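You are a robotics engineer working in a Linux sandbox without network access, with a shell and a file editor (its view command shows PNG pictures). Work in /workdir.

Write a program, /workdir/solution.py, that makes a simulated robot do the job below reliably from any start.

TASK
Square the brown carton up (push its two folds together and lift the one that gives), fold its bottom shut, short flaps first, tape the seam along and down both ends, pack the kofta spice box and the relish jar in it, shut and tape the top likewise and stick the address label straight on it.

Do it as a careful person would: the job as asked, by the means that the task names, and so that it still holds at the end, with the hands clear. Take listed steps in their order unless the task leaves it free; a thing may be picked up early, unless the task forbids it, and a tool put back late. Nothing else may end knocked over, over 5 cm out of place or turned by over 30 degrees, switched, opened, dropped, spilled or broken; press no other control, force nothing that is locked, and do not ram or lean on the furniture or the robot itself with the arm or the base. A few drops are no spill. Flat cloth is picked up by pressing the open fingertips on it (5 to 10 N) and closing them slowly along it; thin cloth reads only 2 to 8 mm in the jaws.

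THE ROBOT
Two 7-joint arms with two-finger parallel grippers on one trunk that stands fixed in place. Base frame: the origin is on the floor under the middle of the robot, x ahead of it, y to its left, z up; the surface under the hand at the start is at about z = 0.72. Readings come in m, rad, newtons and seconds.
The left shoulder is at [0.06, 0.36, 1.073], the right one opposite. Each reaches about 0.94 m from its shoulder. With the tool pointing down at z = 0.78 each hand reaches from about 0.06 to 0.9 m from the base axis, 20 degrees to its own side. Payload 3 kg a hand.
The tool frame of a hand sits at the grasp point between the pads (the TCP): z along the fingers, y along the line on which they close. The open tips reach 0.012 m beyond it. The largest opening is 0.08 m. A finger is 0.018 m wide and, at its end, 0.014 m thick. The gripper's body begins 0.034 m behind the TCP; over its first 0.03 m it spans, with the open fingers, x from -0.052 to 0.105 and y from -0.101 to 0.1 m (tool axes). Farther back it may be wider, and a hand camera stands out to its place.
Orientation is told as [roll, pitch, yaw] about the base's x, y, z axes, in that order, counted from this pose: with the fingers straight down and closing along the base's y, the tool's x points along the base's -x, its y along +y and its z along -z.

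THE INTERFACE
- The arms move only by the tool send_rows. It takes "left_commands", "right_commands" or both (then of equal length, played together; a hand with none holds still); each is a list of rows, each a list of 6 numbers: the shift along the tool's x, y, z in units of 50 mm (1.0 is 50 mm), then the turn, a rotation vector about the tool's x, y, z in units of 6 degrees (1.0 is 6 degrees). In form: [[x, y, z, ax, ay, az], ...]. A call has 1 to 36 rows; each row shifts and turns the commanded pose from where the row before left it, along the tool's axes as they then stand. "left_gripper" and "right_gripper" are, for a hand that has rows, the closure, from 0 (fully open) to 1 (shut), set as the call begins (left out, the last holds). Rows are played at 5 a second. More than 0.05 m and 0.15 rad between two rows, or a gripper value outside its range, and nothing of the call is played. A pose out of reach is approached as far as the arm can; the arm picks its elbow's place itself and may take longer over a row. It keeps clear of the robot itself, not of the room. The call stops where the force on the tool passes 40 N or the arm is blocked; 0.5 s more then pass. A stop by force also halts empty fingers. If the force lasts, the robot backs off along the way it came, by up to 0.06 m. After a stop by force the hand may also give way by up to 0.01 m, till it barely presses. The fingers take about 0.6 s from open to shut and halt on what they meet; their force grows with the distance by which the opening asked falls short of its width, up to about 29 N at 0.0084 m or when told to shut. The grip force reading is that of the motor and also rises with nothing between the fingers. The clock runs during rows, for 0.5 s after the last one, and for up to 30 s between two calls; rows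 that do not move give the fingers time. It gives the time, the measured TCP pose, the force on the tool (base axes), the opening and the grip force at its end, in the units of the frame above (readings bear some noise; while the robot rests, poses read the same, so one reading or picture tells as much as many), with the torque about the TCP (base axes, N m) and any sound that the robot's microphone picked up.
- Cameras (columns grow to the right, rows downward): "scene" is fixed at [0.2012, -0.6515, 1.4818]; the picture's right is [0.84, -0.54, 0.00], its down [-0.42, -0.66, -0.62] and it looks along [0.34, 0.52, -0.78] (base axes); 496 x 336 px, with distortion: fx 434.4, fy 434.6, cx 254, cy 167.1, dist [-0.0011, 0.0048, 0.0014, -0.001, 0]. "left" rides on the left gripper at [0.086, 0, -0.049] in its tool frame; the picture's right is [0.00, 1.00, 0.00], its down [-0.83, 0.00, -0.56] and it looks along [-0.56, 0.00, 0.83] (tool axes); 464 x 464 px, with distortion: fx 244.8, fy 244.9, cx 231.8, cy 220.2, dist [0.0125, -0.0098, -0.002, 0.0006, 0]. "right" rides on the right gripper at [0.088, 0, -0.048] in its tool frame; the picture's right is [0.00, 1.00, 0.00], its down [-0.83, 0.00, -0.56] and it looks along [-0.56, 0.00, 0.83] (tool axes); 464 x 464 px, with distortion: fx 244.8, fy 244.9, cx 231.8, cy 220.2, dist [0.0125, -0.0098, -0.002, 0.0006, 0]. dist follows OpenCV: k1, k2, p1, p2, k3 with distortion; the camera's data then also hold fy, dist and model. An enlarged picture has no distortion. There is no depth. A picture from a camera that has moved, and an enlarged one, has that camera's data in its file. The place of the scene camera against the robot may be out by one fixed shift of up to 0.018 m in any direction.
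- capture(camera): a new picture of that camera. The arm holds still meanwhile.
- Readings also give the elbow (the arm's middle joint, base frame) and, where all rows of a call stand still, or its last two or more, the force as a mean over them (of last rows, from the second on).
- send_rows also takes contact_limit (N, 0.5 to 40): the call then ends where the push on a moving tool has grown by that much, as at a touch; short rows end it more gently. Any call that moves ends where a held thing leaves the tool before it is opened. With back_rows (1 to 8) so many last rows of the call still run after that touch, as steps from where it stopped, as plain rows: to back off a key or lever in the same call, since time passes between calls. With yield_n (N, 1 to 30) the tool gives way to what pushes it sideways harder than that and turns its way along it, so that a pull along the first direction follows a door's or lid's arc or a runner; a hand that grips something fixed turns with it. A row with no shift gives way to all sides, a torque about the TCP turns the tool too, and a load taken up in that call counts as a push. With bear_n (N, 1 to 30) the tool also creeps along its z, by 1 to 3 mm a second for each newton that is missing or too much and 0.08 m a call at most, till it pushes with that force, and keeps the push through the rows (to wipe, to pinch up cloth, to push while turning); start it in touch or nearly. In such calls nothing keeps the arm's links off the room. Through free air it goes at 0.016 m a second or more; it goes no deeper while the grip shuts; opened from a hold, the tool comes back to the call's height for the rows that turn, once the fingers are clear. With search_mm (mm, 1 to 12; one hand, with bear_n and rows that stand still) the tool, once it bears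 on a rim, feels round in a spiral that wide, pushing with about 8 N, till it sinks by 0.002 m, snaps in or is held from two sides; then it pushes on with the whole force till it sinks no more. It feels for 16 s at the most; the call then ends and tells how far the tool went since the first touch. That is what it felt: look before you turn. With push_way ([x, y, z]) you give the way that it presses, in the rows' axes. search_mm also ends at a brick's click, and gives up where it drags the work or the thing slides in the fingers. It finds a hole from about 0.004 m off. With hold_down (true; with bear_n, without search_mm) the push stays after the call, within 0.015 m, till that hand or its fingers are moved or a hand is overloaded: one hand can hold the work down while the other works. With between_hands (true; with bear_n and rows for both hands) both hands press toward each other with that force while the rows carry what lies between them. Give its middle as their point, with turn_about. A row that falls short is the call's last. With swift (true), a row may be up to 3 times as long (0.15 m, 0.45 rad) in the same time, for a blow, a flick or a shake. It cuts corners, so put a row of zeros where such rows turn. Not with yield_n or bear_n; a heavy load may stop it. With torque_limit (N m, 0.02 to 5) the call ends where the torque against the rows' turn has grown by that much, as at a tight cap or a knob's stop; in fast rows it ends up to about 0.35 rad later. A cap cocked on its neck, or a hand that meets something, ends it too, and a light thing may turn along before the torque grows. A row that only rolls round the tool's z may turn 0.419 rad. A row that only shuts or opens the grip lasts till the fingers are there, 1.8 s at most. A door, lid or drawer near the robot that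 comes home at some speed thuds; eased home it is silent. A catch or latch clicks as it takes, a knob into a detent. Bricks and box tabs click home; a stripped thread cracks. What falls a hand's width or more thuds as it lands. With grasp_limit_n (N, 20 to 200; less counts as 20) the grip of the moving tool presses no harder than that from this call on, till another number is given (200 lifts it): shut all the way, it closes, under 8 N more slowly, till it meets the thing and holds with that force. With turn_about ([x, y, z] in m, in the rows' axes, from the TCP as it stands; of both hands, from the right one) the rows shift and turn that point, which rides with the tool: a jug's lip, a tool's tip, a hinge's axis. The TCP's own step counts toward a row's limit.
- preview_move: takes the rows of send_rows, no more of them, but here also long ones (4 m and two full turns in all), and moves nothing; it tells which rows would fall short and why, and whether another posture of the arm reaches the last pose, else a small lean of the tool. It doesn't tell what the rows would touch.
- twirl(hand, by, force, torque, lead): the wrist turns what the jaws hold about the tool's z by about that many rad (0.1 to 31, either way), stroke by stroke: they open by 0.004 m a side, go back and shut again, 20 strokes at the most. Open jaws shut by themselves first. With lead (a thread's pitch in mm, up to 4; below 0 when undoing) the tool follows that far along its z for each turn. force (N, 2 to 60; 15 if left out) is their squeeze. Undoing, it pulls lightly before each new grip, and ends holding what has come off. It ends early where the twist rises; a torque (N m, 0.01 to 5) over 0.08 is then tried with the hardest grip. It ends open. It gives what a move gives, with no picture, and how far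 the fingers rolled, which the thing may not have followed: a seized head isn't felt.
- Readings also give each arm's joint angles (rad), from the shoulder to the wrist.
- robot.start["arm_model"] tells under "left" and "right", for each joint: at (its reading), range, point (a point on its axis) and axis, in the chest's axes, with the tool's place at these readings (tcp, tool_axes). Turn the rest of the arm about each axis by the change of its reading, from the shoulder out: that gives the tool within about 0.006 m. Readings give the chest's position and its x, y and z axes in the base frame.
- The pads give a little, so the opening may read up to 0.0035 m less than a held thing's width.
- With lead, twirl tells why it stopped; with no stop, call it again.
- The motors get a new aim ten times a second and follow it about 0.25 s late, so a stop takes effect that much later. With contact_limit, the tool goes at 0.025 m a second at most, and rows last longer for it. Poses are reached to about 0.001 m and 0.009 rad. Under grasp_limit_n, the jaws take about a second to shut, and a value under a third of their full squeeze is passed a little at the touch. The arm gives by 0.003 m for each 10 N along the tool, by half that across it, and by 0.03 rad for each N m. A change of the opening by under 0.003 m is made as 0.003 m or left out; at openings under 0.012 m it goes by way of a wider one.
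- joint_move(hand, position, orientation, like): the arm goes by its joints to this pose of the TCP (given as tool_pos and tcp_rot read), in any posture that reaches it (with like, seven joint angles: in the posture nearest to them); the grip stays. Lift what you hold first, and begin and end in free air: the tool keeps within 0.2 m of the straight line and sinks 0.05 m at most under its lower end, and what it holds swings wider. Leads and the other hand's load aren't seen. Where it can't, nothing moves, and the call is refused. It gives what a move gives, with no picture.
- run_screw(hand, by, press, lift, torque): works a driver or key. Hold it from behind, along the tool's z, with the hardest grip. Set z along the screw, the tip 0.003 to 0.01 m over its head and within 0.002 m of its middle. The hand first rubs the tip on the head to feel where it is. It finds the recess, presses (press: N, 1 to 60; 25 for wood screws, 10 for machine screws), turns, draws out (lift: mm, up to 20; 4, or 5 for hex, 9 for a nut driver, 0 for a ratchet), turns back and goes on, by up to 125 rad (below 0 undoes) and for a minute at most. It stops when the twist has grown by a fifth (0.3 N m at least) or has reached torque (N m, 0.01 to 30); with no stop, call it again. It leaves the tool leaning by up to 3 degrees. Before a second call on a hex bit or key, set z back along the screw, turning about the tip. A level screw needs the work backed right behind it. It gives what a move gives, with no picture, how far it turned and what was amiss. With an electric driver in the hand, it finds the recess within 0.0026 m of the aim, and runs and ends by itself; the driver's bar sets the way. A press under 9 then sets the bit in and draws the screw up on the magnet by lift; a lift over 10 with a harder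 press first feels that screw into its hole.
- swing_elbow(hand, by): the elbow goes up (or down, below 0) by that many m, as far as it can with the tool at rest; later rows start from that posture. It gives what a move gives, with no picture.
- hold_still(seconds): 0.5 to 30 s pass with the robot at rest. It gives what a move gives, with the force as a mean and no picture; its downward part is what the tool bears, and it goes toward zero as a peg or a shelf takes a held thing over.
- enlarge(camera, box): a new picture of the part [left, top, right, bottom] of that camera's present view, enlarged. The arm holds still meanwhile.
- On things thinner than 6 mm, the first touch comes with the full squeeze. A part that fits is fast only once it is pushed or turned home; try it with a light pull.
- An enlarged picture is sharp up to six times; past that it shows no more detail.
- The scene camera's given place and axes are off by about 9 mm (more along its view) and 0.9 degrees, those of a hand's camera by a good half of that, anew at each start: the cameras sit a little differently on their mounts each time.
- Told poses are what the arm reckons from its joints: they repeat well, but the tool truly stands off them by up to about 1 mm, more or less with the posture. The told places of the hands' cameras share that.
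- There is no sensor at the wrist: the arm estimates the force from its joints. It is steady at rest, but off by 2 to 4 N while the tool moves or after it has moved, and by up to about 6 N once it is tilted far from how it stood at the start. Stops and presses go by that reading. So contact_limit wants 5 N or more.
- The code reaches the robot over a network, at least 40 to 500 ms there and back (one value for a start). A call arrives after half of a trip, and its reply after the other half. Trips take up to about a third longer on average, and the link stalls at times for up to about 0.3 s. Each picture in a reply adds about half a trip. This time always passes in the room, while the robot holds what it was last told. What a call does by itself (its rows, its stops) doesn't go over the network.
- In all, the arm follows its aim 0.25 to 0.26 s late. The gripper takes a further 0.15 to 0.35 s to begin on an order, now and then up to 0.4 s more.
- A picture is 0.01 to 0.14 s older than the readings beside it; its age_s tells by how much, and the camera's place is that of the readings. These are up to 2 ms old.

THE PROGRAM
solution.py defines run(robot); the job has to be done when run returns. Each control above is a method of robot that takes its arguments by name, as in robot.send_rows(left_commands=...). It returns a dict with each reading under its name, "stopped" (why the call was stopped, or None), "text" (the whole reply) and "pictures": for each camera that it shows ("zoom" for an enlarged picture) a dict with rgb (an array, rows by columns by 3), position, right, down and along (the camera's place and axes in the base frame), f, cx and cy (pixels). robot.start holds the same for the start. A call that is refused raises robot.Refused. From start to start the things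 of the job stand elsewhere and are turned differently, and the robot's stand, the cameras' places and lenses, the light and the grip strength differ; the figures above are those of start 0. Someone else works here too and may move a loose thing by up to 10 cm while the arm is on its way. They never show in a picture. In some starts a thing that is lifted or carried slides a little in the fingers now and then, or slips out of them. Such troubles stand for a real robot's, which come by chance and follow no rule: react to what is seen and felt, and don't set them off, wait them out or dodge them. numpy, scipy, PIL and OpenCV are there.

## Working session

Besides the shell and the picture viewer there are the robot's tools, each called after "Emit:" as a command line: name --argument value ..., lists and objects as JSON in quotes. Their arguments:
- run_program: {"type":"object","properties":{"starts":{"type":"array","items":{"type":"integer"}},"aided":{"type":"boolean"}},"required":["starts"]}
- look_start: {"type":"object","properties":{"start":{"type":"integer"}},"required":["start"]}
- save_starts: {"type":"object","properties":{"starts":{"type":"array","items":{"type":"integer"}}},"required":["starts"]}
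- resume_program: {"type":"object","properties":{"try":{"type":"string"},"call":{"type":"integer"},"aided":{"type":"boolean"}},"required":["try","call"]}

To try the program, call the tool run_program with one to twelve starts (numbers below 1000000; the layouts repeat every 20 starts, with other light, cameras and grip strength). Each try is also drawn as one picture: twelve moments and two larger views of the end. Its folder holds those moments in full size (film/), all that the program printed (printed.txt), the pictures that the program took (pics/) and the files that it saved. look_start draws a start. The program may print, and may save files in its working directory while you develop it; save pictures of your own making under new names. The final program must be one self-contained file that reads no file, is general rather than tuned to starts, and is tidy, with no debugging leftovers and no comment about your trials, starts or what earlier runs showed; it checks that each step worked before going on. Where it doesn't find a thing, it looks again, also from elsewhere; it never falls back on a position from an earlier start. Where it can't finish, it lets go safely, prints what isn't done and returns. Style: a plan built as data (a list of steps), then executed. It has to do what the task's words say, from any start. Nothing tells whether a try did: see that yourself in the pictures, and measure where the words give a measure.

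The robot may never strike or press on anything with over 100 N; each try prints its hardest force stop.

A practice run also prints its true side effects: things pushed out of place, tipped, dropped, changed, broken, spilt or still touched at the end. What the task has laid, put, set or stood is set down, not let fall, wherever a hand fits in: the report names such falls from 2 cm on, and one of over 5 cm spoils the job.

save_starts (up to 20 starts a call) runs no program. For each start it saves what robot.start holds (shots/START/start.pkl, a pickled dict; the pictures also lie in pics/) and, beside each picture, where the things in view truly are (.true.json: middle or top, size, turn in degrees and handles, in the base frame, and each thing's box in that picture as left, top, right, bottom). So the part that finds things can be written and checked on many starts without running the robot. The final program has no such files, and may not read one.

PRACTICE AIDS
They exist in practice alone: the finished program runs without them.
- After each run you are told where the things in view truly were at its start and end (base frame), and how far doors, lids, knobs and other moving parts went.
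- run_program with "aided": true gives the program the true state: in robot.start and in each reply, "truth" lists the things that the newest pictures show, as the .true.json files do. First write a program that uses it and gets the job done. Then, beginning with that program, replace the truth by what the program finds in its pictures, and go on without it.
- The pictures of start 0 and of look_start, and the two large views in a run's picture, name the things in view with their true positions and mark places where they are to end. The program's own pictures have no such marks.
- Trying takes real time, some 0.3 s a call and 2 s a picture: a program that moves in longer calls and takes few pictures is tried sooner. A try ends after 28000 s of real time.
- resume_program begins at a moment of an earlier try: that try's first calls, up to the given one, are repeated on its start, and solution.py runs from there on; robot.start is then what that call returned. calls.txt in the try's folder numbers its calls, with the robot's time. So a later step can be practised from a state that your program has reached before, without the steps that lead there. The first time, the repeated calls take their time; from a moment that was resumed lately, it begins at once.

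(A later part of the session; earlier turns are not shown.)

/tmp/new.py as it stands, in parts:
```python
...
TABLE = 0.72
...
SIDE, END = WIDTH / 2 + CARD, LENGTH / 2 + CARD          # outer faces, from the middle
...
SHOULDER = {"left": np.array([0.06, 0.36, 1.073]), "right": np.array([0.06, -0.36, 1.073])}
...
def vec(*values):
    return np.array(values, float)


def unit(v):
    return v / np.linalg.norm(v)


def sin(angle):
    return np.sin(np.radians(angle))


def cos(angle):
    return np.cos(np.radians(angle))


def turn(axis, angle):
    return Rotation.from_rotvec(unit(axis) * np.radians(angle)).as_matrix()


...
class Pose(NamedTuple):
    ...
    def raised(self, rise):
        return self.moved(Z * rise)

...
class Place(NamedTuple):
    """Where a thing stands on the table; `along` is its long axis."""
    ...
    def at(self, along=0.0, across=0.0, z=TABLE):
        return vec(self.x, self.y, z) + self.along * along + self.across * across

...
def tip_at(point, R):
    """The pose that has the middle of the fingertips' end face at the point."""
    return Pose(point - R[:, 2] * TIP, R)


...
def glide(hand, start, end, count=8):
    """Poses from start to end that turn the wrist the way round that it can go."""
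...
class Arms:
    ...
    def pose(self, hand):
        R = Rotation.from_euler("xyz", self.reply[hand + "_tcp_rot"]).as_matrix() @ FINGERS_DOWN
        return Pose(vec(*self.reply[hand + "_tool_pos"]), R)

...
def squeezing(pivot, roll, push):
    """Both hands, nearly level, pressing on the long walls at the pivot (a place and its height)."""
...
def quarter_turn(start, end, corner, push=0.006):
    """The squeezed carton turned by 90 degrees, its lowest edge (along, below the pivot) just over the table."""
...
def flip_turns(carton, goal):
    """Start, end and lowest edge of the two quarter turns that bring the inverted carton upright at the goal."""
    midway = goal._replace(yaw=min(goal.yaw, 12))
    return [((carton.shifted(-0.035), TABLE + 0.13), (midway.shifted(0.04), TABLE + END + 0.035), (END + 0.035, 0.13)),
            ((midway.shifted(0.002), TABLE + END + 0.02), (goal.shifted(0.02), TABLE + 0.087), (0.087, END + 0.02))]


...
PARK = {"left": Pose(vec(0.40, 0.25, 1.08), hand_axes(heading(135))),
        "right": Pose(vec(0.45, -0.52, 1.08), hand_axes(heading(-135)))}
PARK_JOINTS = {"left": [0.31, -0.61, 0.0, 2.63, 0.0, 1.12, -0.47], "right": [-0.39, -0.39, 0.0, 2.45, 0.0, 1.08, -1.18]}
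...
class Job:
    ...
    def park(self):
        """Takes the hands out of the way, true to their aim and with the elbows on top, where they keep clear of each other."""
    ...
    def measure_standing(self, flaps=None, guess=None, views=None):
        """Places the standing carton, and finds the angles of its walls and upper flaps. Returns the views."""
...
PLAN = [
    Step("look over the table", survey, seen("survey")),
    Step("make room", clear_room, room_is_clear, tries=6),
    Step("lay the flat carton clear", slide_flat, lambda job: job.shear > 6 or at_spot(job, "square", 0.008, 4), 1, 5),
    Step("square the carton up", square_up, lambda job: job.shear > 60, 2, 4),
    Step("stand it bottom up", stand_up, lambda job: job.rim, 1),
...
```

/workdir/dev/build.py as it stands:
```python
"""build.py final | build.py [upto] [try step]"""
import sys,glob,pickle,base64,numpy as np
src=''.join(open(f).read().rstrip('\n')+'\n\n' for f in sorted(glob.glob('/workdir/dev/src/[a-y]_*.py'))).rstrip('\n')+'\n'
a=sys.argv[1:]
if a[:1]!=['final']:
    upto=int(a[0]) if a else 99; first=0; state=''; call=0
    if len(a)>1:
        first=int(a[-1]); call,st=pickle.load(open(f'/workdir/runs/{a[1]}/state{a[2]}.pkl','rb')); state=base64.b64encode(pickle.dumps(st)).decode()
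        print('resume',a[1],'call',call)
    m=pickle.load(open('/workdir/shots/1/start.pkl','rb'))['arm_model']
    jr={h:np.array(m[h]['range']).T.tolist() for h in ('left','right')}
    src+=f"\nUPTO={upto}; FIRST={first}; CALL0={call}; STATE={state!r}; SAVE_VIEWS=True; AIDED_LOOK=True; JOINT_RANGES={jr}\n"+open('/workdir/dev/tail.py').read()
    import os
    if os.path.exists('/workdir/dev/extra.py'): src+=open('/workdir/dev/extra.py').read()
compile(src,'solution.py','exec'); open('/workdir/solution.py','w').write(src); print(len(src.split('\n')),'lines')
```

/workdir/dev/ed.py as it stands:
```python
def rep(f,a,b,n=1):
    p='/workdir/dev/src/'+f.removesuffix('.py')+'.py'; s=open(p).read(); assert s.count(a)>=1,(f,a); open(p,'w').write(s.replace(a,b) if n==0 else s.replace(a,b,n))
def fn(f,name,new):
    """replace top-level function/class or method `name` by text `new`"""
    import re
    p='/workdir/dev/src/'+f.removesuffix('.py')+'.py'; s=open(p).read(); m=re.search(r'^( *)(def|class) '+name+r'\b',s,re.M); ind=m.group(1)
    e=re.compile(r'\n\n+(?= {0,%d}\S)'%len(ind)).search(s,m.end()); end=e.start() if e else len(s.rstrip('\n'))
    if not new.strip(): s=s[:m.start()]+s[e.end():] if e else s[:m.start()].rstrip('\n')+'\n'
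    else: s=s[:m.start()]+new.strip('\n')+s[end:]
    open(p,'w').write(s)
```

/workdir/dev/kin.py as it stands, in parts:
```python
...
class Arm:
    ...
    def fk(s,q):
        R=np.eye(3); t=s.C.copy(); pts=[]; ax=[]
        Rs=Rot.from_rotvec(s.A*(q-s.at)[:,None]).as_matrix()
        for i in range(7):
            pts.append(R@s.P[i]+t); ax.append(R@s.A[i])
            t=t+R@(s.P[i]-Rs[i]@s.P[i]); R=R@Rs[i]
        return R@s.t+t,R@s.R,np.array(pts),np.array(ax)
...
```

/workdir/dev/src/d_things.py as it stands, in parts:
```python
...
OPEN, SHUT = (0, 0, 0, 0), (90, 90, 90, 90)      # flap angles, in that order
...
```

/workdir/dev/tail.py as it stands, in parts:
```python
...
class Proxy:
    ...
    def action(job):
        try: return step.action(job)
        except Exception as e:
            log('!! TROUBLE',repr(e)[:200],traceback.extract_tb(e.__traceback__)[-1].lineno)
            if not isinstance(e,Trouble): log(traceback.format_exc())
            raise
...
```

```bash
cd /workdir/dev; cat dry.py | head -150; cat tail.py | head -120
```

```text
"""dry run on known layouts: no physics, no pictures; reports joint limits and clearances. dry.py layouts..."""
from lays import *
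import kin, traceback
ARM={h:kin.Arm(h) for h in HANDS}
class Mock:
    class Refused(Exception): pass
    def __init__(s,k):
        s.start=pickle.load(open(f'/workdir/shots/{k}/start.pkl','rb')); s.o=dict(s.start); s.q={h:vec(*s.start[h+'_joint angles']) for h in HANDS}
        s.P={h:Pose(vec(*s.start[h+'_tool_pos']),Rotation.from_euler('xyz',s.start[h+'_tcp_rot']).as_matrix()@FINGERS_DOWN) for h in HANDS}; s.t=0; s.bad={}; s.n=0
    def flag(s,kind,val):
        f=sys._getframe(2)
        while f.f_code.co_name in ('order','follow','go','go_both','fly','fly_both','rise','look_from','roll'): f=f.f_back
        key=(s.step,f'{f.f_code.co_name}:{f.f_lineno}',kind); s.bad[key]=min(s.bad.get(key,9),val)
    def swing_elbow(s,**kw): return dict(s.o,stopped=None,text='')
    def send_rows(s,**kw):
        hs=[h for h in HANDS if h+'_commands' in kw]; s.n+=1; s.t+=.8
        for h in hs:
            g=kw.get(h+'_gripper')
            if g is not None:
                w=0.08*(1-g); J=s.job
                if g==1 and J.held and J.held[1]==h: w=THICKNESS.get(J.held[0],.003)
                elif g==1: w=.003
                s.o[h+'_width']=w
        rows=list(zip(*[kw[h+'_commands'] for h in hs]))
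        for i,rr in enumerate(rows):
            s.t+=.2
            for h,r in zip(hs,rr):
                r=vec(*r); assert np.linalg.norm(r[:3])<=1 and np.linalg.norm(r[3:])*6<8.59
                p,R=s.P[h]; s.P[h]=Pose(p+R@r[:3]*.05,R@Rotation.from_rotvec(r[3:]*6,degrees=True).as_matrix())
            if not KIN: continue
            for h in hs:
                p,R=s.P[h]; last=s.__dict__.setdefault('last',{}).get(h)
                if last is not None and i<len(rows)-1 and np.linalg.norm(last.p-p)<.025 and np.abs(last.R-R).max()<.1: continue
                s.last[h]=s.P[h]; a=ARM[h]; q,e1,e2=a.ik(s.q[h],p,R,8); 
                if e1>.002: q,e1,e2=a.ik(q,p,R,20)
                if e1>.002:
                    for q1 in (s.q[h],a.q0):
                        q2=a.ik(q1,p,R,60)
                        if q2[1]<e1-.001: q,e1,e2=q2
                        if e1<.002: break
                if e1<.002 and q[3]>.35: s.q[h]=q
                m=np.minimum(q-a.lo,a.hi-q)
                if e1+e2*.002>.003: s.flag(h[0]+'REACH'+f'j{m.argmin()+1}',-e1-e2*.002)
                elif m.min()<.08: s.flag(h[0]+f'j{m.argmin()+1}',m.min())
                pts=hand_points([s.P[h]],round(s.o[h+'_width'],2))
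                if h=='right' and s.job.held and s.job.held[0]=='gun':
                    gp=np.concatenate([b.points() for b in gun_blocks(s.P[h])]); pts=np.concatenate([pts,gp])
                    if sys._getframe(3).f_back.f_code.co_name!='roll' and clearance(pts,[Block.standing(s.job.carton,(-END,END),(-SIDE,SIDE),(0,s.job.rim-TABLE+.005))])<.008: s.flag('gun-carton',clearance(pts,s.job.shapes['carton']))
                o=[x for x in HANDS if x!=h][0]
                for name,sh in s.job.shapes.items():
                    if name!='carton' and name not in s.free and not (name in('jar','box','gun') and np.linalg.norm(p[:2]-s.job.places[name][:2])<.06):
                        c=clearance(pts,sh)
                        if c<.005: s.flag(h[0]+'-'+name,c)
                c=clearance(pts,hand_blocks(s.P[o],s.o[o+'_width']))
                if c<.015: s.flag('hands',c)
                A,B=a.fk(q)[2],ARM[o].fk(s.q[o])[2]
                d=min(np.linalg.norm(u-v) for u in (A[3],A[4],(A[3]+A[4])/2) for v in (B[3],B[4],(B[3]+B[4])/2))
                if d<.215: s.flag('arms',d)
        for h in HANDS: s.o[h+'_tool_pos']=s.P[h].p; s.o[h+'_tcp_rot']=Rotation.from_matrix(s.P[h].R@FINGERS_DOWN).as_euler('xyz')
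        return dict(s.o,stopped=None,text='heard: rip, snap')
def _seek(job,name,views=(),near=None,roughly=False): job.note(name,job.places[name]); return job.places[name]
def _ml(job,guess,shear): job.watch(guess.at(z=TABLE+.17)); job.note('carton',guess); job.shear=88
def _ms(job,flaps=None,guess=None,views=None):
    flaps=job.flaps=job.flaps if flaps is None else flaps; p=guess or job.carton; job.watch(p.at(z=job.rim)); half=SIDE+FLAP*sin(max(0,-min(flaps))); job.note('carton',p,[Block.standing(p,(-END,END),(-half,half),(0,job.rim+FLAP-TABLE))]); return [0]
import lib; lib.handle_in=lambda v: vec(0,0,0); lib.fit_outline=lambda v,o,g,*a:(vec(*g),1); lib.tape_shows=lambda *a:True; lib.interior=lambda *a:0; lib.changed_area=lambda *a:1
Job.park=lambda job: None; Job.look=lambda job,hand: type('V',(),dict(white=0,share=lambda *a:0))(); Job.confirm=lambda job,name,hand: None; Job.seek=_seek; Job.measure_lying=_ml; Job.measure_standing=_ms
if os.path.exists('dry_extra.py'): exec(open('dry_extra.py').read())
KIN=sys.argv[1]=='kin'; L=layouts(); ims=[]
for k in (map(int,sys.argv[2:]) if sys.argv[2:] else range(20)):
    r=Mock(k); job=r.job=Job(r); P=dict(L[k]); job.table=P.pop('table'); t0=time.time(); r.step=0; r.free=()
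    for n,p in P.items(): job.note(n,p)
    job.arms.fly_both([PARK[h] for h in HANDS]); ex=[]; moves=0; before=dict(job.places)
    for r.step,st in list(enumerate(PLAN))[1:]:
        r.free=('label',) if 'label' in st.name else ()
        try: (r.step in(1,2,19) and st.done(job)) or st.action(job)
        except Exception as e: print('  EXC',st.name,repr(e)); traceback.print_exc(limit=-2); break
        for n in ('jar','box'):
            if job.places[n]!=before[n]: moves+=1; ex.append((block_faces(n,job.places[n]),(0,0,255) if r.step<3 else (200,0,200)))
        before=dict(job.places)
    S_=job.spots; fixed=[b for n in ('label','gun','leaflet') for b in blocks_of(n,P[n])]; lasting=[b for n in ('label','gun','leaflet') for b in blocks_of(n,job.rightward(P[n],max(GUN_ASIDE)*(n=='gun')))]; w=S_['work']
    print(k,np.round(S_["square"],3),f"slide {S_['square'].distance(P['carton'])*1000:.0f} sq {clearance(placed(squaring_room(),S_['square']),fixed)*1000:.0f} stand {np.round(S_['stand'][:2],2)} work {np.round(w,3)} room {clearance(w.at(z=0)+working_room(w.yaw),lasting)*1000:.0f} reach {reach_margin('right',taping_extremes(w,RIM_INVERTED)+taping_extremes(w,RIM_UPRIGHT))*1000:.0f} moves {moves} pushed {job.carton.distance(w)*1000:.0f} t={r.t:.0f}s cpu {time.time()-t0:.0f}",'; '.join(f'{a} {b} {c} {v:.3f}' for (a,b,c),v in r.bad.items() if not (c=="hands" and v>.004 or c=='arms' and v>.195 or c=='gun-carton' and v>-.005 or c[1]=='j' and v>.03)),flush=True)
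    ex+=[(lying_faces(S_['square']),(0,120,0)),(standing_faces((*w,90,*OPEN),RIM_INVERTED),(0,0,0)),(standing_faces((*S_['stand'],90,*OPEN),RIM_INVERTED),(0,160,160))]
    im=paint(L[k],ex); cv2.putText(im,str(k),(5,20),0,.6,(0,0,0)); ims.append(im)
save(ims,5)

# ======== development tail
import os, sys, pickle, time, base64, traceback
np.set_printoptions(precision=4, suppress=True, linewidth=200)
TRUTH={}; _log=open('log.txt','w'); _st=dict(calls=CALL0,pic=0,job=None,step=0)
def log(*a): print(*a,file=_log,flush=True)
def _r(v,k=1,f='.0f'): return ' '.join('?' if x is None else format(x*k,f) for x in v)
def tcarton(full=False):
    T=TRUTH; c=T.get('brown carton')
    if not c: return ''
    f=lambda n: T.get('brown carton '+n,{}).get('now'); S=('left','right','front','back')
    w=f('left wall') or f('right wall')
    r=f"c {_r(c['centre'],1000)} y{c['yaw']:.0f} t{c['tilt']} w{_r([w])} b {_r([f(s+' bottom flap') for s in S])} t {_r([f(s+' top flap') for s in S])}".replace(' -0 ',' 0 ').replace(' -0 ',' 0 ').replace('b 90 90 90 90 ','')
    if r==_st.get('tc') and not full: return '='
    _st['tc']=r; return r
def _where():
    out=[]; f=sys._getframe(2)
    while f and f.f_code.co_name not in ('perform','_perform'):
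        if f.f_code.co_name not in ('order','follow','go','go_both','fly','fly_both','picture','look','_look','look_from','<listcomp>','<dictcomp>') : out.append(f'{f.f_code.co_name}:{f.f_lineno}')
        f=f.f_back
    return '<'.join(out[:2])
def swivel(h,o):
    R_=Rotation.from_euler('xyz',o[h+'_tcp_rot']).as_matrix()@FINGERS_DOWN; a=unit(vec(*o[h+'_tool_pos'])-R_[:,2]*.21-SHOULDER[h]); side=unit(np.cross(Z,a)); up=np.cross(a,side); e=vec(*o[h+'_elbow'])-SHOULDER[h]
    return np.degrees(np.arctan2(e@side*(1 if h=='left' else -1),e@up))
class Proxy:
    def __init__(s,robot): s._r=robot; s.start=robot.start; s.Refused=robot.Refused; s._note(robot.start)
    def _note(s,o):
        t=o.get('truth') or []
        for x in (t.get('things',[]) if isinstance(t,dict) else t): TRUTH[x['name']]=x
    def __getattr__(s,n):
        def call(**kw):
            o=getattr(s._r,n)(**kw); _st['calls']+=1; s._note(o); _st['last']=o
            if n not in ('capture','enlarge','preview_move'):
                m=f"{_st['calls']} {o['time']:.0f}s {_where()}"
                for h in HANDS:
                    if h+'_commands' in kw or kw.get('hand')==h:
                        q=vec(*o[h+'_joint angles']); lo,hi=JR[h]; g=np.minimum(q-lo,hi-q)
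                        m+=f" |{h[0].upper()} {_r(o[h+'_tool_pos'],1000)} F {_r(o[h+'_wrist_force'])} w{o[h+'_width']*1000:.1f} e{swivel(h,o):.0f}"+(f" j{g.argmin()+1}:{g.min():.2f}" if g.min()<0.3 else '')+(f' tw{q[2]:.1f}' if abs(q[2])>.7 else '')
                m+=' | '+tcarton()+' '+' '.join(l for l in o['text'].split('\n') if l.startswith('heard') or 'out of reach' in l and n!='swing_elbow')+(' STOP '+o['stopped'][:90] if o['stopped'] else '')
                J=_st['job']; H=J and J.held
                if H and H[0]!='carton':
                    g=TRUTH.get({'jar':'relish jar','box':'kofta spice box','gun':'red tape gun'}[H[0]]); h=H[1]
                    if g and g is not _st.get('lastg'):
                        _st['lastg']=g; R_=Rotation.from_euler('xyz',o[h+'_tcp_rot']).as_matrix()@FINGERS_DOWN; d=R_.T@(vec(*g['centre'])-o[h+'_tool_pos'])
                        if np.abs(d-_st.get('inhand',9)).max()>0.0025: m+=f" inhand {_r(d,1000)} t{g.get('tilt')}"; _st['inhand']=d
                for n_ in ('kofta spice box','relish jar','red tape gun','address label','label feeder','leaflet'):
                    g=TRUTH.get(n_)
                    if g:
                        k_=n_.split()[-1]; now=vec(*g['centre']); old=_st.get(k_)
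                        if old is not None and np.linalg.norm(now-old)>0.004 and not (H and H[0]==k_): m+=f" *{k_} {_r(now,1000)} y{g['yaw']:.0f} t{g.get('tilt')}"
                        _st[k_]=now
                log(m)
            return o
        return call
_lo=vec(-2.86,-1.73,-2.86,0.105,-2.86,-0.576,-3.648); JR=JOINT_RANGES
_look0=Job.look; VIEWS=[]
def _look(job,hand):
    d_=job.arms.pose(hand).p-job.arms.aim[hand].p; a_=np.degrees(Rotation.from_matrix(job.arms.pose(hand).R.T@job.arms.aim[hand].R).magnitude())
    if np.linalg.norm(d_)>.0018 or a_>.7: log(f'   drift {hand} {_r(d_,1000,".1f")} {a_:.2f}')
    v=_look0(job,hand); _st['pic']+=1; name=f"v{_st['calls']:03d}{hand[0]}"
    if SAVE_VIEWS:
        p=dict(_st['last']['pictures'][hand]); p['rgb']=cv2.imencode('.png',p['rgb'])[1]
        pickle.dump(dict(p=p,T=dict(TRUTH),mount=job.mounts[hand],grey=v.grey,free=np.packbits(v.free),pose={h:tuple(job.arms.pose(h)) for h in HANDS},where=_where()),open(name+'.pkl','wb'))
    log('   look',name,_where()); return v
Job.look=_look
_fit0=fit_outline
def fit_outline(*a,**k):
    v,f=_fit0(*a,**k); w=_where()
    if not w.startswith(('find','refined','<genexpr>')): log('   fit',w,np.round(v,4),f'{f:.2f}')
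    return v,f
def _plain(x):
    if isinstance(x,Place): return ('Place',tuple(x))
    if isinstance(x,Pose): return ('Pose',tuple(x))
    if isinstance(x,Block): return ('Block',tuple(x))
    if isinstance(x,list): return [_plain(v) for v in x]
    if isinstance(x,tuple): return ('tuple',[_plain(v) for v in x])
    if isinstance(x,dict): return {k:_plain(v) for k,v in x.items()}
    return x
def _rich(x):
    if isinstance(x,tuple) and len(x)==2 and isinstance(x[0],str): return tuple(_rich(x[1])) if x[0]=='tuple' else {'Place':Place,'Pose':Pose,'Block':Block}[x[0]](*x[1])
    if isinstance(x,list): return [_rich(v) for v in x]
    if isinstance(x,dict): return {k:_rich(v) for k,v in x.items()}
    return x
def true_place(name):
    n,d={'carton':('brown carton',0),'label':('address label',90),'jar':('relish jar',0),'box':('kofta spice box',0),'gun':('red tape gun',0),'leaflet':('leaflet',90)}.get(name,('',0))
    if n not in TRUTH: return None
    g=TRUTH[n]; p=Place(*g['centre'][:2],g['yaw']+d)
    if name=='carton' and g['centre'][2]>0.76:
        w=TRUTH.get(n+' left wall',TRUTH.get(n+' right wall',{})).get('now',90); s=1 if g['centre'][2]>0.81 else -1
        return p.shifted(0.075*cos(w),s*(0.0018+0.075*sin(w)))
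    return p.shifted(-0.0965) if name=='leaflet' else p
def errs(job):
    s=''
    for name,p in job.places.items():
        t=true_place(name)
        if t is None: s+=f' {name}=({p.x:.3f},{p.y:.3f},{p.yaw:.0f})'; continue
        d=p.axes.T@(p.at()-t.at())*1000; s+=f' {name}=({p.x:.3f},{p.y:.3f},{p.yaw:.0f})[{d[0]:.0f},{d[1]:.0f}'+('' if name=='jar' else f',{wrap(p.yaw-t.yaw,180):.0f}')+']'
    return s
_perform0=perform
def _perform(job,step):
    k=FULL.index(step)
    _st['job']=job; t0=time.process_time(); log(f"== {k} {step.name} (call {_st['calls']})")
    pickle.dump((_st['calls'],_plain(dict({a:b for a,b in job.__dict__.items() if a!='arms'},aim=job.arms.aim))),open(f'state{k}.pkl' if not os.path.exists(f'state{k}.pkl') else f'state{k}_{_st["calls"]}.pkl','wb'))
    if k>=UPTO: raise Trouble('end of the practice')
    def action(job):
        try: return step.action(job)
        except Exception as e:
            log('!! TROUBLE',repr(e)[:200],traceback.extract_tb(e.__traceback__)[-1].lineno)
            if not isinstance(e,Trouble): log(traceback.format_exc())
            raise
    try: _perform0(job,step._replace(action=action))
    finally:
        if AIDED_LOOK and TRUTH: job.arms.robot.capture(camera='scene')
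        log(f'   cpu {time.process_time()-t0:.0f}s',errs(job),f'sh {job.shear:.0f} fl',_r(job.flaps),'|',tcarton(True)); pickle.dump(TRUTH,open(f'truth{k}.pkl','wb'))
perform=_perform; FULL=list(PLAN)
if STATE:
    _init0=Job.__init__
    def _init(job,robot):
        _init0(job,robot); st=_rich(pickle.loads(base64.b64decode(STATE))); job.arms.aim=st.pop('aim'); job.__dict__.update(st)
    Job.__init__=_init
```

```bash
cd /workdir/dev; cat > t_j5.py <<'EOF'
from lays import *
import kin
a=kin.Arm('left'); print(a.lo.round(2),a.hi.round(2))
def sw(q):
    p,R,pts,_=a.fk(q); ax=unit(p-R[:,2]*.21-SHOULDER['left']); side=unit(np.cross(Z,ax)); up=np.cross(ax,side); e=pts[3]-SHOULDER['left']
    return np.degrees(np.arctan2(e@side,e@up))
def ik(q,pose,e):
    from scipy.optimize import least_squares
    def f(q):
        p,R,_,_=a.fk(q); return np.r_[p-pose.p,.3*Rotation.from_matrix(R@pose.R.T).as_rotvec(),(sw(q)-e)*.003]
    r=least_squares(f,q); return r.x,r.cost
def track(poses,e,q=None,e0=0):
    q=vec(*PARK_JOINTS['left']) if q is None else q; out=[]
    for k,p in enumerate(poses):
        q,c=ik(q,p,e); out.append(q)
    return np.array(out)
if __name__=='__main__':
  for place in (Place(.47,-.24,31),Place(.5,-.2,0),Place(.5,-.3,15)):
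    turns=flip_turns(place,place); ready=squeezing(turns[0][0],-90,-.015)[0]
    print(place,ready.p.round(3),ready.R[:,2].round(2))
    for e in (5,15,25,35,50):
        way=glide('left',PARK['left'],ready.raised(.2))+[ready.raised(h) for h in (.15,.1,.06,0)]
        Q=track(way,e); print(e,'j5',Q[6:,4].round(2),'j6',Q[6:,5].round(2),'j7',Q[6:,6].round(2))
EOF
export PYTHONPATH=.:$PYTHONPATH; python t_j5.py
```

```text
[-2.86 -1.73 -2.86  0.1  -2.86 -0.58 -3.65] [2.86 1.73 2.86 3.04 2.86 3.12 2.08]
Place(x=0.47, y=-0.24, yaw=31) [ 0.386 -0.166  0.85 ] [ 0.41 -0.91 -0.  ]
5 j5 [2.51 2.91 2.91 2.91 2.9  2.9 ] j6 [0.64 0.88 1.   1.12 1.2  1.32] j7 [-1.24 -1.52 -1.54 -1.56 -1.58 -1.6 ]
15 j5 [2.54 2.9  2.88 2.86 2.84 2.82] j6 [0.55 0.84 0.96 1.07 1.16 1.27] j7 [-1.41 -1.69 -1.7  -1.71 -1.72 -1.73]
25 j5 [2.6  2.9  2.86 2.82 2.79 2.75] j6 [0.46 0.8  0.92 1.03 1.11 1.21] j7 [-1.62 -1.86 -1.85 -1.86 -1.86 -1.86]
35 j5 [2.69 2.91 2.84 2.78 2.74 2.68] j6 [0.38 0.76 0.87 0.97 1.05 1.15] j7 [-1.85 -2.03 -2.01 -2.   -2.   -1.99]
50 j5 [-0.24 -0.21 -0.31 -0.4  -0.46 -0.55] j6 [-0.78 -1.14 -1.2  -1.25 -1.28 -1.31] j7 [0.8  0.78 0.81 0.83 0.84 0.87]
Place(x=0.5, y=-0.2, yaw=0) [ 0.466 -0.093  0.85 ] [-0.12 -0.99  0.  ]
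5 j5 [1.6  1.87 1.88 1.89 1.9  1.9 ] j6 [1.12 1.2  1.24 1.27 1.3  1.34] j7 [-0.81 -0.96 -1.06 -1.14 -1.2  -1.28]
15 j5 [1.5  1.78 1.79 1.8  1.8  1.8 ] j6 [0.96 1.05 1.08 1.12 1.15 1.19] j7 [-0.81 -1.   -1.09 -1.18 -1.24 -1.32]
25 j5 [1.38 1.68 1.7  1.7  1.7  1.69] j6 [0.8  0.89 0.93 0.97 1.   1.04] j7 [-0.79 -1.02 -1.12 -1.2  -1.26 -1.34]
35 j5 [1.25 1.59 1.6  1.6  1.6  1.58] j6 [0.65 0.73 0.77 0.81 0.84 0.89] j7 [-0.74 -1.04 -1.13 -1.22 -1.28 -1.35]
50 j5 [0.98 1.42 1.43 1.43 1.42 1.4 ] j6 [0.44 0.5  0.54 0.58 0.62 0.66] j7 [-0.6  -1.02 -1.12 -1.2  -1.26 -1.33]
Place(x=0.5, y=-0.3, yaw=15) [ 0.44  -0.206  0.85 ] [ 0.14 -0.99  0.  ]
5 j5 [2.04 2.39 2.42 2.43 2.44 2.44] j6 [0.77 0.89 0.97 1.05 1.11 1.18] j7 [-0.95 -1.2  -1.27 -1.32 -1.36 -1.41]
15 j5 [1.99 2.35 2.37 2.37 2.37 2.36] j6 [0.62 0.78 0.87 0.94 1.   1.08] j7 [-1.03 -1.32 -1.38 -1.43 -1.47 -1.51]
25 j5 [1.95 2.32 2.32 2.32 2.31 2.28] j6 [0.48 0.67 0.75 0.83 0.89 0.97] j7 [-1.11 -1.44 -1.49 -1.54 -1.57 -1.61]
35 j5 [1.92 2.31 2.29 2.27 2.25 2.22] j6 [0.33 0.55 0.64 0.72 0.77 0.85] j7 [-1.2  -1.57 -1.62 -1.65 -1.68 -1.7 ]
50 j5 [1.92 2.32 2.28 2.23 2.19 2.12] j6 [0.12 0.38 0.46 0.54 0.59 0.67] j7 [-1.38 -1.8  -1.82 -1.83 -1.84 -1.84]
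```

```bash
cd /workdir/dev; cat src/j_room.py; cat > /tmp/t.py <<'EOF'
from t_j5 import *
import lib
def sq(k):
    def squeezing(pivot, roll, push):
        place, z = pivot
        up = turn(place.across, roll) @ Z
        poses = []
        for out, slant in ((place.across, 8 + roll * max(15, place.yaw - k) / 90), (-place.across, 8)):
            fingers = -out * cos(slant) - up * sin(slant)
            camera = up * cos(slant) - out * sin(slant)
            R = np.column_stack([camera, np.cross(fingers, camera), fingers])
            poses.append(tip_at(place.at(z=z) + out * (SIDE - push + 0.009 * abs(sin(slant))), R))
        return poses
    return squeezing
for k in (99,7):
  lib.squeezing=S=sq(k)
  for place in (Place(.47,-.24,33),Place(.47,-.15,33),Place(.55,-.3,33)):
    goal=place._replace(yaw=30)
    turns=flip_turns(place,goal); ready=S(turns[0][0],-90,-.015)[0]
    way=glide('left',PARK['left'],ready.raised(.2)); n=len(way)-1; way+=[ready.raised(h) for h in (.06,0)]
    for t in turns: way+=[p[0] for p in lib.quarter_turn(*t)[1::5]]
    way+=[S((goal,TABLE+up),roll,-.025)[0] for up,roll in ((0.09, 0), (0.12, -30), (0.15, -60), (0.18, -90), (0.32, -90))]
    print(k,place)
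    for e in (5,30):
        Q=track(way,e); print('  ',e,'j5',Q[n:,4].round(2)); print('      j6',Q[n:,5].round(2))
EOF
export PYTHONPATH=.:$PYTHONPATH; python /tmp/t.py
```

```text
# ---------------------------------------------------------------- steps: making room

def choose_spots(job):
    """Picks the places where the carton is squared, stood up and worked on: in reach and clear of what must stay."""
    fixed = job.blocks_besides("carton", "jar", "box")
    lasting = job.blocks_besides("carton", "jar", "box", "gun") + blocks_of("gun", job.rightward(job.places["gun"], max(GUN_ASIDE)))
    flat, sweep, sheet = job.carton, squaring_room(), sheet_room(Place(0, 0))

    def way_room(place):
        return clearance(placed(sheet, place), fixed)

    def for_squaring(place):
        left, right = zip(*[squaring(drifted(place, angle), angle, 0) for angle in (2, 90, 137)])
        pinches = down_to_roof(place.shifted(DRIFT), 88)
        pinches += lifted_by_roof(pinches[-1], place)
        reach = min(reach_margin("left", [*left[:2], *pinches]), reach_margin("right", right) - 0.018)
        support = job.table_margin(np.array([place.at(along, -HEIGHT / 2) for along in (-0.12, 0.27)])) - 0.02
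        way = max(map(way_room, corners_between(flat, place))) + 0.008
        effort = 0.03 * place.distance(flat) + 0.0003 * abs(place.yaw - flat.yaw)
        return min(clearance(placed(sweep, place), fixed), reach, support, way, 0.015) - effort

    def for_standing(place):
        reach = reach_margin("left", [stood_down(place).raised(0.05), astride_corners(place, 70, 0.025)[0]])
        support = job.table_margin(place.at()) - 0.14
        return min(clearance(placed(stand, place), fixed), reach, support, 0.025) - 0.02 * place.distance(work)

    def for_working(place):
        reach = min(reach_margin("right", taping_extremes(place, RIM_INVERTED) + taping_extremes(place, RIM_UPRIGHT)),
                    reach_margin("left", [astride_seam(place, RIM_INVERTED, 0.05).raised(0.13)]))
        support = job.table_margin(place.at()) - 0.12
        room = clearance(place.at(z=0) + rooms[place.yaw], lasting)
        handle = np.linalg.norm((place.at(-0.332) - SHOULDER["right"])[:2]) - 0.11
        packing = 0.57 - np.linalg.norm((place.at() - SHOULDER["right"])[:2])
        return min(room, reach, support, handle, packing, 0.02) - 0.0004 * place.yaw - 0.02 * abs(place.y + 0.16)

    rooms, stand = {yaw: working_room(yaw) for yaw in (15, 20, 25, 30)}, standing_room()
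    work = max((Place(*p) for p in product(np.arange(0.45, 0.6, 0.01), np.arange(-0.25, -0.07, 0.015), rooms)), key=for_working)
    upend = max((Place(x, y, -90) for x, y in product(np.arange(0.44, 0.62, 0.02), np.arange(-0.24, 0, 0.02))), key=for_standing)
    shifts = product(np.arange(-8, 9) * 0.015, np.arange(-12, 4) * 0.015, (0, np.clip(-90 - flat.yaw, -12, 12)))
    square = max((flat.shifted(*shift) for shift in shifts), key=for_squaring)
    corner = max(corners_between(flat, square), key=way_room)
    job.spots = {"flat": flat, "corner": corner, "square": square, "stand": upend, "work": work}
    job.needed = underside(sheet_room(flat, corner), placed(sweep, square), placed(stand, upend), work.at(z=0) + rooms[work.yaw])


def grasp_margin(job, name, hand, pose, blocks):
    """The room and reach that a hand has to spare when it takes the thing in that pose."""
    reach = reach_margin(hand, [pose, pose.raised(0.2)])
    margin = reach if reach < -0.01 else min(reach, 0.025, clearance(hand_points([pose], OPENING[name]), blocks))
    return margin - 0.015 * sum(pose.unlikeness(other) < 0.2 for other in job.barred)


def best_grasp(job, name, hand, poses):
    """The easiest of the poses, and its margin."""
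    margins = [grasp_margin(job, name, hand, pose, job.blocks_besides(name)) for pose in poses]
    efforts = [0.00004 * abs(twist_and_lean(hand, pose)[0] - (60 if hand == "right" else -70))
               + 0.1 * np.linalg.norm(pose.p - job.places[name].at()) for pose in poses]
    best = np.argmax(np.subtract(margins, efforts))
    return poses[best], margins[best]


def open_carton(job):
    return standing_block(job.carton if job.rim == RIM_UPRIGHT else job.spots["work"], RIM_UPRIGHT, 50)


def handy(job, name, place):
    """The margin with which the right hand can take the thing from that place when the carton stands open."""
    blocks = job.blocks_besides(name, "box", "carton") + [open_carton(job)]
    poses = packing_grasps(name, place)[::2 if name == "jar" else 1]
    return max(grasp_margin(job, name, "right", pose, blocks) for pose in poses)


def take(job, name, hand, grasps):
    """Looks at the thing from just above and shuts the fingers on it. Returns the grasp."""
    arms = job.arms
    pose, margin = best_grasp(job, name, hand, grasps(name, job.places[name]))
    require(margin > -0.008, f"the {hand} hand can't get at the {name}")
    arms.rise(hand)
    arms.fly(hand, pose.at_height(1.03), pose.raised(0.14), grip=1 - OPENING[name] / 0.08, rest=1)
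    for height in (0.06, 0.0):
        job.confirm(name, hand)
        pose = min(grasps(name, job.places[name]), key=pose.unlikeness)
        if arms.go(hand, pose.raised(height), rest=1, **({} if height else {"contact_limit": 12})):
            job.barred.append(pose)
            raise Trouble(f"the hand met something on its way down to the {name}")
    job.held = (name, hand, pose)
    arms.go(hand, grip=1, rest=4)
    del job.shapes[name]
    require(abs(arms.width(hand) - THICKNESS[name]) < 0.007, f"the {name} is not properly between the fingers")
    return pose


def still_held(job):
    name, hand, _ = job.held
    return job.arms.width(hand) > max(THICKNESS[name] - 0.007, 0.0012)


def release(job):
    (name, hand, _), job.held = job.held, None
    job.arms.go(hand, grip=1 - OPENING[name] / 0.08, rest=4)


def set_down(job, pose):
    """Lowers what is held until it stands, and lets go."""
    arms, (name, hand, _) = job.arms, job.held
    job.held = (name, hand, pose)
    if arms.aim[hand].p[2] > pose.p[2] + 0.04:
        arms.go(hand, pose.raised(0.035), step=0.03)
    with suppress(Trouble):
        arms.go(hand, pose.raised(-0.002), step=0.003, contact_limit=8)
    release(job)


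def leeway(job, blocks):
    """How far the blocks keep from the room that the carton takes until it stands."""
    return 0.05 if job.rim else clearance(job.needed, blocks)


def relocate(job, name):
    """Moves the jar or the box out of the way, if possible to where the right hand gets at it."""
    arms, others = job.arms, job.blocks_besides(name)
    fellow = job.places["box" if name == "jar" else "jar"]

    def freedom(place):
        points = np.concatenate([block.points(0.03) for block in blocks_of(name, place)])
        return min(leeway(job, blocks_of(name, place)), clearance(points, others), job.table_margin(points) - 0.005,
                   place.distance(fellow) - 0.09, 0.025)

    def releases(spot):
        turns = [turn(Z, spot.yaw - start.yaw + yaw) for yaw in range(0, 360, 60 if name == "jar" else 180)]
        return [Pose(spot.at() + T @ (grasp.p - start.at()), T @ grasp.R) for T in turns]

    def worth(spot):
        room = max(grasp_margin(job, name, hand, pose, others + [open_carton(job)]) for pose in releases(spot))
        apart = min(spot.distance(fellow), 0.16)
        return 3 * min(room, 0.012) + np.clip(handy(job, name, spot), 0, 0.02) + 0.1 * apart - 0.02 * spot.distance(start)

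    yaws = (0,) if name == "jar" else (0, 45, 90, 135)
    spots = [Place(*p) for p in product(np.arange(0.34, 0.72, 0.03), np.arange(0.0, 0.46, 0.03), yaws)]
    spots = [spot for spot in spots if freedom(spot) > 0.02] or [max(spots, key=freedom)]
    hand = max(HANDS, key=lambda hand: min(best_grasp(job, name, hand, moving_grasps(name, job.places[name]))[1], 0.006))
    arms.rise()
    arms.fly_both([PARK["left"] if hand == "left" else ASIDE["left"], PARK["right"]])
    grasp = take(job, name, hand, moving_grasps)
    start = job.places[name]
    spot = max(spots, key=worth)
    pose, _ = best_grasp(job, name, hand, releases(spot))
    lift = 0.095 if clearance(hand_points(glide(hand, grasp, pose), 0.08) + Z * 0.04, job.shapes["carton"]) > 0.01 else 0.21
    arms.go(hand, grasp.raised(0.008), grasp.raised(0.024), grasp.raised(lift), step=0.03)
    arms.fly(hand, pose.raised(lift), step=0.035)
    job.places[name] = spot
    set_down(job, pose)
    arms.go(hand, pose.raised(0.14), rest=1)
    job.seek(name, [job.look(hand)], near=spot)
    arms.rise(hand)


def misplaced(job, name):
    """Whether the thing stands in the way, or where it can't be taken for packing."""
    return leeway(job, job.shapes[name]) < 0.012 or handy(job, name, job.places[name]) < 0.006


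def arrange(job, name):
    """Moves the thing if it is misplaced; before the box, the jar if that stands close to it."""
    if name == "box" and misplaced(job, "box") and job.places["jar"].distance(job.places["box"]) < 0.125:
        relocate(job, "jar")
    if misplaced(job, name):
        relocate(job, name)


def room_is_clear(job):
    planned = job.spots and min(job.carton.distance(job.spots[spot]) for spot in ("flat", "square")) < 0.03
    return job.shear > 6 or planned and min(leeway(job, job.shapes[name]) for name in ("jar", "box")) > 0.006


def clear_room(job):
    """Decides where the work is to be done, and puts the jar and the box aside where needed."""
    choose_spots(job)
    arrange(job, "jar")
    arrange(job, "box")
    job.arms.fly_both([PARK[hand] for hand in HANDS])
[-2.86 -1.73 -2.86  0.1  -2.86 -0.58 -3.65] [2.86 1.73 2.86 3.04 2.86 3.12 2.08]
99 Place(x=0.47, y=-0.24, yaw=33)
   5 j5 [2.98 2.97 2.96 2.96 2.84 2.66 2.35 2.28 2.57 2.81 2.94 2.97 3.01 2.92 2.78 2.78]
      j6 [0.88 1.2  1.32 1.26 1.16 1.04 0.97 1.22 1.21 1.15 1.1  1.19 1.29 1.32 1.23 0.92]
   30 j5 [2.97 2.82 2.77 2.79 2.71 2.57 2.22 2.08 2.41 2.68 2.81 2.82 2.83 2.74 2.64 2.76]
      j6 [0.81 1.1  1.21 1.15 1.02 0.84 0.68 0.9  0.96 0.99 1.   1.09 1.2  1.2  1.06 0.77]
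99 Place(x=0.47, y=-0.15, yaw=33)
   5 j5 [2.83 2.82 2.81 2.82 2.7  2.52 2.22 2.14 2.42 2.66 2.79 2.81 2.84 2.75 2.62 2.62]
      j6 [0.93 1.31 1.45 1.38 1.27 1.14 1.07 1.32 1.31 1.26 1.22 1.31 1.41 1.44 1.33 0.99]
   30 j5 [2.82 2.67 2.61 2.64 2.56 2.41 2.08 1.94 2.25 2.52 2.65 2.65 2.66 2.56 2.47 2.59]
      j6 [0.8  1.15 1.27 1.22 1.06 0.88 0.74 0.96 1.01 1.04 1.05 1.15 1.25 1.24 1.1  0.77]
99 Place(x=0.55, y=-0.3, yaw=33)
   5 j5 [2.88 2.89 2.89 2.89 2.77 2.58 2.24 2.21 2.5  2.74 2.87 2.91 2.95 2.86 2.72 2.7 ]
      j6 [0.77 1.04 1.13 1.07 0.99 0.88 0.83 1.08 1.04 0.97 0.9  0.99 1.09 1.14 1.06 0.82]
   30 j5 [2.88 2.76 2.72 2.73 2.64 2.47 2.04 1.95 2.32 2.61 2.75 2.78 2.79 2.7  2.58 2.67]
      j6 [0.67 0.92 1.   0.94 0.83 0.67 0.54 0.78 0.8  0.8  0.78 0.88 0.99 1.   0.88 0.64]
7 Place(x=0.47, y=-0.24, yaw=33)
   5 j5 [2.66 2.67 2.67 2.67 2.78 2.66 2.35 2.28 2.57 2.8  2.94 2.97 2.97 2.79 2.57 2.55]
      j6 [0.9  1.19 1.3  1.24 1.2  1.04 0.97 1.22 1.21 1.16 1.1  1.19 1.35 1.39 1.22 0.95]
   30 j5 [2.64 2.54 2.49 2.51 2.64 2.57 2.22 2.08 2.41 2.66 2.81 2.82 2.77 2.6  2.43 2.52]
      j6 [0.7  0.98 1.08 1.03 1.03 0.84 0.68 0.9  0.96 1.   1.   1.09 1.24 1.21 0.98 0.71]
7 Place(x=0.47, y=-0.15, yaw=33)
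   5 j5 [2.51 2.52 2.51 2.53 2.64 2.52 2.22 2.14 2.42 2.65 2.79 2.81 2.8  2.62 2.4  2.39]
      j6 [0.98 1.3  1.41 1.36 1.3  1.14 1.07 1.32 1.31 1.27 1.22 1.31 1.47 1.5  1.32 1.04]
   30 j5 [2.48 2.38 2.33 2.36 2.48 2.41 2.08 1.94 2.25 2.5  2.65 2.65 2.6  2.42 2.26 2.34]
      j6 [0.73 1.03 1.14 1.09 1.08 0.88 0.74 0.96 1.01 1.05 1.05 1.15 1.29 1.26 1.02 0.74]
7 Place(x=0.55, y=-0.3, yaw=33)
   5 j5 [2.56 2.59 2.6  2.59 2.71 2.58 2.24 2.21 2.5  2.74 2.87 2.91 2.91 2.74 2.51 2.47]
      j6 [0.81 1.04 1.12 1.07 1.03 0.88 0.83 1.08 1.04 0.98 0.9  0.99 1.15 1.2  1.07 0.86]
   30 j5 [2.51 2.45 2.42 2.42 2.56 2.47 2.04 1.95 2.32 2.6  2.75 2.78 2.73 2.55 2.35 2.4 ]
      j6 [0.59 0.82 0.9  0.85 0.85 0.67 0.54 0.78 0.8  0.81 0.78 0.88 1.03 1.02 0.83 0.61]
```

```bash
cd /workdir/dev; export PYTHONPATH=.:$PYTHONPATH; python dry.py nokin > /tmp/dry_before.txt 2>&1 &
sleep 1; wait; cat > /tmp/e.py <<'EOF'
from ed import *
rep('f_poses','''    poses = []
    for out, slant in ((place.across, 8 + roll / 6), (-place.across, 8)):
''','''    relief = max(15, place.yaw - 7) * roll / 90                  # keeps the left wrist off the end of its range
    poses = []
    for out, slant in ((place.across, 8 + relief), (-place.across, 8)):
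''')
EOF
python /tmp/e.py; python dry.py nokin > /tmp/dry_after.txt 2>&1; diff <(cut -c1-170 /tmp/dry_before.txt | sed 's/cpu [0-9]*//') <(cut -c1-170 /tmp/dry_after.txt| sed 's/cpu [0-9]*//'); cut -c1-150 /tmp/dry_after.txt; ls extra.py
```

```text
0 [   0.523   -0.188 -105.   ] slide 30 sq 15 stand [ 0.52 -0.16] work [ 0.52 -0.19 20.  ] room 31 reach 22 moves 1 pushed 0 t=750s cpu 6 
1 [  0.49  -0.13 -90.  ] slide 75 sq 16 stand [ 0.52 -0.16] work [ 0.52 -0.19 20.  ] room 22 reach 22 moves 2 pushed 0 t=772s cpu 7 
2 [  0.446  -0.121 -95.   ] slide 76 sq 18 stand [ 0.5  -0.16] work [ 0.5  -0.16 25.  ] room 22 reach 22 moves 1 pushed 0 t=754s cpu 8 
3 [   0.524   -0.168 -120.   ] slide 47 sq 12 stand [ 0.5  -0.16] work [ 0.5  -0.16 25.  ] room 24 reach 22 moves 2 pushed 0 t=775s cpu 8 
4 [  0.496  -0.175 -70.   ] slide 81 sq 15 stand [ 0.5  -0.18] work [ 0.49 -0.19 25.  ] room 25 reach 22 moves 2 pushed 58 t=793s cpu 9 
5 [  0.499  -0.061 -98.   ] slide 21 sq 15 stand [ 0.54 -0.12] work [ 0.54 -0.13 20.  ] room 21 reach 21 moves 1 pushed 0 t=754s cpu 7 
6 [  0.54  -0.08 -90.  ] slide 75 sq 16 stand [ 0.58 -0.1 ] work [ 0.55 -0.16 20.  ] room 46 reach 24 moves 1 pushed 0 t=748s cpu 5 
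7 [  0.392  -0.117 -90.   ] slide 138 sq 16 stand [ 0.46 -0.24] work [ 0.47  -0.235 30.   ] room 25 reach 35 moves 2 pushed 67 t=802s cpu 7 
8 [  0.42   -0.117 -96.   ] slide 91 sq 10 stand [ 0.48 -0.2 ] work [ 0.48 -0.22 30.  ] room 20 reach 34 moves 0 pushed 50 t=745s cpu 7 
9 [  0.557  -0.184 -96.   ] slide 34 sq 17 stand [ 0.58 -0.1 ] work [ 0.56  -0.145 15.   ] room 26 reach 19 moves 1 pushed 0 t=741s cpu 5 
10 [  0.54  -0.18 -90.  ] slide 75 sq 16 stand [ 0.56 -0.14] work [ 0.55 -0.16 20.  ] room 22 reach 24 moves 2 pushed 0 t=768s cpu 5 
11 [  0.363   0.021 -91.   ] slide 96 sq 25 stand [ 0.48 -0.18] work [ 0.48  -0.175 25.   ] room 4 reach 7 moves 2 pushed 30 t=796s cpu 6 
12 [  0.524  -0.209 -95.   ] slide 42 sq 50 stand [ 0.58 -0.1 ] work [ 0.56  -0.145 15.   ] room 29 reach 19 moves 2 pushed 50 t=788s cpu 6 
13 [  0.487  -0.091 -65.   ] slide 21 sq 15 stand [ 0.5  -0.16] work [ 0.5  -0.16 25.  ] room 27 reach 22 moves 1 pushed 0 t=749s cpu 5 
14 [  0.536  -0.199 -87.   ] slide 81 sq 30 stand [ 0.52 -0.16] work [ 0.53 -0.16 20.  ] room 28 reach 23 moves 2 pushed 0 t=767s cpu 5 
15 [  0.576  -0.168 -93.   ] slide 0 sq 16 stand [ 0.58 -0.1 ] work [ 0.56  -0.145 15.   ] room 38 reach 19 moves 2 pushed 0 t=751s cpu 4 
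16 [  0.559  -0.113 -78.   ] slide 30 sq 16 stand [ 0.6 -0.1] work [ 0.58  -0.145 20.   ] room 21 reach 23 moves 2 pushed 0 t=771s cpu 5 
17 [  0.408  -0.104 -87.   ] slide 109 sq 15 stand [ 0.48 -0.2 ] work [ 0.49  -0.205 25.   ] room 20 reach 28 moves 2 pushed 40 t=799s cpu 6 
18 [  0.537  -0.131 -90.   ] slide 182 sq 13 stand [ 0.58 -0.1 ] work [ 0.55 -0.16 20.  ] room 18 reach 24 moves 3 pushed 0 t=793s cpu 6 
19 [   0.525   -0.22  -103.   ] slide 45 sq 20 stand [ 0.52 -0.16] work [ 0.52 -0.19 20.  ] room 26 reach 22 moves 1 pushed 0 t=742s cpu 4 ls: cannot access 'extra.py': No such file or directory
```

```bash
cd /workdir/dev; cat > extra.py <<'EOF'
_to=PLAN[10]
def _parked(job):
    job.park(); job.measure_standing(SHUT); _to.action(job)
PLAN[10]=_to._replace(action=_parked); FULL=list(PLAN)
EOF
python build.py 12 120_start247 10
```

```text
resume 120_start247 call 170
2182 lines
```

Emit:
resume_program --try "120_start247" --call 170 --aided true

```text
start 247: the program ran to its end; ended at 446 s after 34 calls; force stops 0; side effects: none; picture: runs/121_start247/film.png
truly, at the start (base frame, m): brown carton middle [0.489, -0.215, 0.722], turned -86.0 degrees; kofta spice box middle [0.405, 0.08, 0.74], turned 60.0 degrees; brown carton inside top [0.444, -0.219, 0.798], turned -86.0 degrees; relish jar middle [0.4, -0.021, 0.752], turned 126.0 degrees; address label middle [0.587, -0.024, 0.795], turned -91.0 degrees; label feeder middle [0.613, -0.025, 0.757], turned -91.0 degrees; brown carton back bottom flap middle [0.411, -0.371, 0.731], turned to 0.0 degrees (shut 90.0, open 0.0); brown carton back wall middle [0.5, -0.365, 0.731], turned to 178.0 degrees (shut 90.0, open 0.0); red tape gun middle [0.477, -0.559, 0.749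], turned 11.0 degrees; brown carton back top flap middle [0.588, -0.358, 0.731], turned to 0.0 degrees (shut 90.0, open 0.0); brown carton front bottom flap middle [0.4, -0.222, 0.722], turned to 0.0 degrees (shut 90.0, open 0.0); brown carton left bottom flap middle [0.402, -0.186, 0.728], turned to 0.0 degrees (shut 90.0, open 0.0); brown carton left top flap middle [0.571, -0.174, 0.728], turned to 0.0 degrees (shut 90.0, open 0.0); brown carton left wall middle [0.486, -0.18, 0.728], turned to 2.0 degrees (shut 90.0, open 0.0); brown carton front top flap middle [0.577, -0.209, 0.722], turned to 0.0 degrees (shut 90.0, open 0.0)
truly, at the end (base frame, m): brown carton middle [0.431, -0.172, 0.772], turned 29.0 degrees; kofta spice box middle [0.405, 0.08, 0.74], turned 60.0 degrees; brown carton inside top [0.468, -0.24, 0.728], turned 29.0 degrees; relish jar middle [0.55, 0.15, 0.752], turned 127.0 degrees; address label middle [0.587, -0.024, 0.795], turned -91.0 degrees; brown carton front top flap middle [0.417, -0.147, 0.848], turned to -48.9 degrees (shut 90.0, open 0.0); brown carton left top flap middle [0.373, -0.292, 0.857], turned to 0.0 degrees (shut 90.0, open 0.0); brown carton back top flap middle [0.525, -0.329, 0.847], turned to -50.2 degrees (shut 90.0, open 0.0); brown carton right top flap middle [0.568, -0.184, 0.857], turned to -0.0 degrees (shut 90.0, open 0.0); brown carton left wall middle [0.373, -0.292, 0.772], turned to 87.5 degrees (shut 90.0, open 0.0); brown carton back wall middle [0.51, -0.304, 0.772], turned to 92.5 degrees (shut 90.0, open 0.0); brown carton left bottom flap middle [0.405, -0.272, 0.726], turned to 89.9 degrees (shut 90.0, open 0.0); brown carton front bottom flap middle [0.449, -0.206, 0.722], turned to 90.2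 degrees (shut 90.0, open 0.0); brown carton back bottom flap middle [0.492, -0.27, 0.722], turned to 90.1 degrees (shut 90.0, open 0.0); brown carton right wall middle [0.568, -0.184, 0.772], turned to 87.5 degrees (shut 90.0, open 0.0); red tape gun middle [0.475, -0.62, 0.749], turned 12.0 degrees
truly, parts that move: brown carton back bottom flap turns from 90 (shut) to 0 (open) degrees: 0 at the start, -19.5 to 90.5 on the way, 90.1 at the end; brown carton back wall turns from 90 (shut) to 0 (open) degrees: 178 at the start, 45 to 178 on the way, 92.5 at the end; brown carton back top flap turns from 90 (shut) to 0 (open) degrees: 0 at the start, -100 to 4.5 on the way, -50.2 at the end; brown carton front bottom flap turns from 90 (shut) to 0 (open) degrees: 0 at the start, -2.4 to 90.3 on the way, 90.2 at the end; brown carton left bottom flap turns from 90 (shut) to 0 (open) degrees: 0 at the start, 0 to 114.5 on the way, 89.9 at the end; brown carton left top flap turns from 90 (shut) to 0 (open) degrees: 0 at the start, 0 to 0 on the way, 0 at the end; brown carton left wall turns from 90 (shut) to 0 (open) degrees: 2 at the start, 2 to 135.1 on the way, 87.5 at the end; brown carton front top flap turns from 90 (shut) to 0 (open) degrees: 0 at the start, -97.5 to 3.2 on the way, -48.9 at the end
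Stopped, as end of the practice. Not done: pack the spice box; pack the relish jar; fold the top's far short f
```

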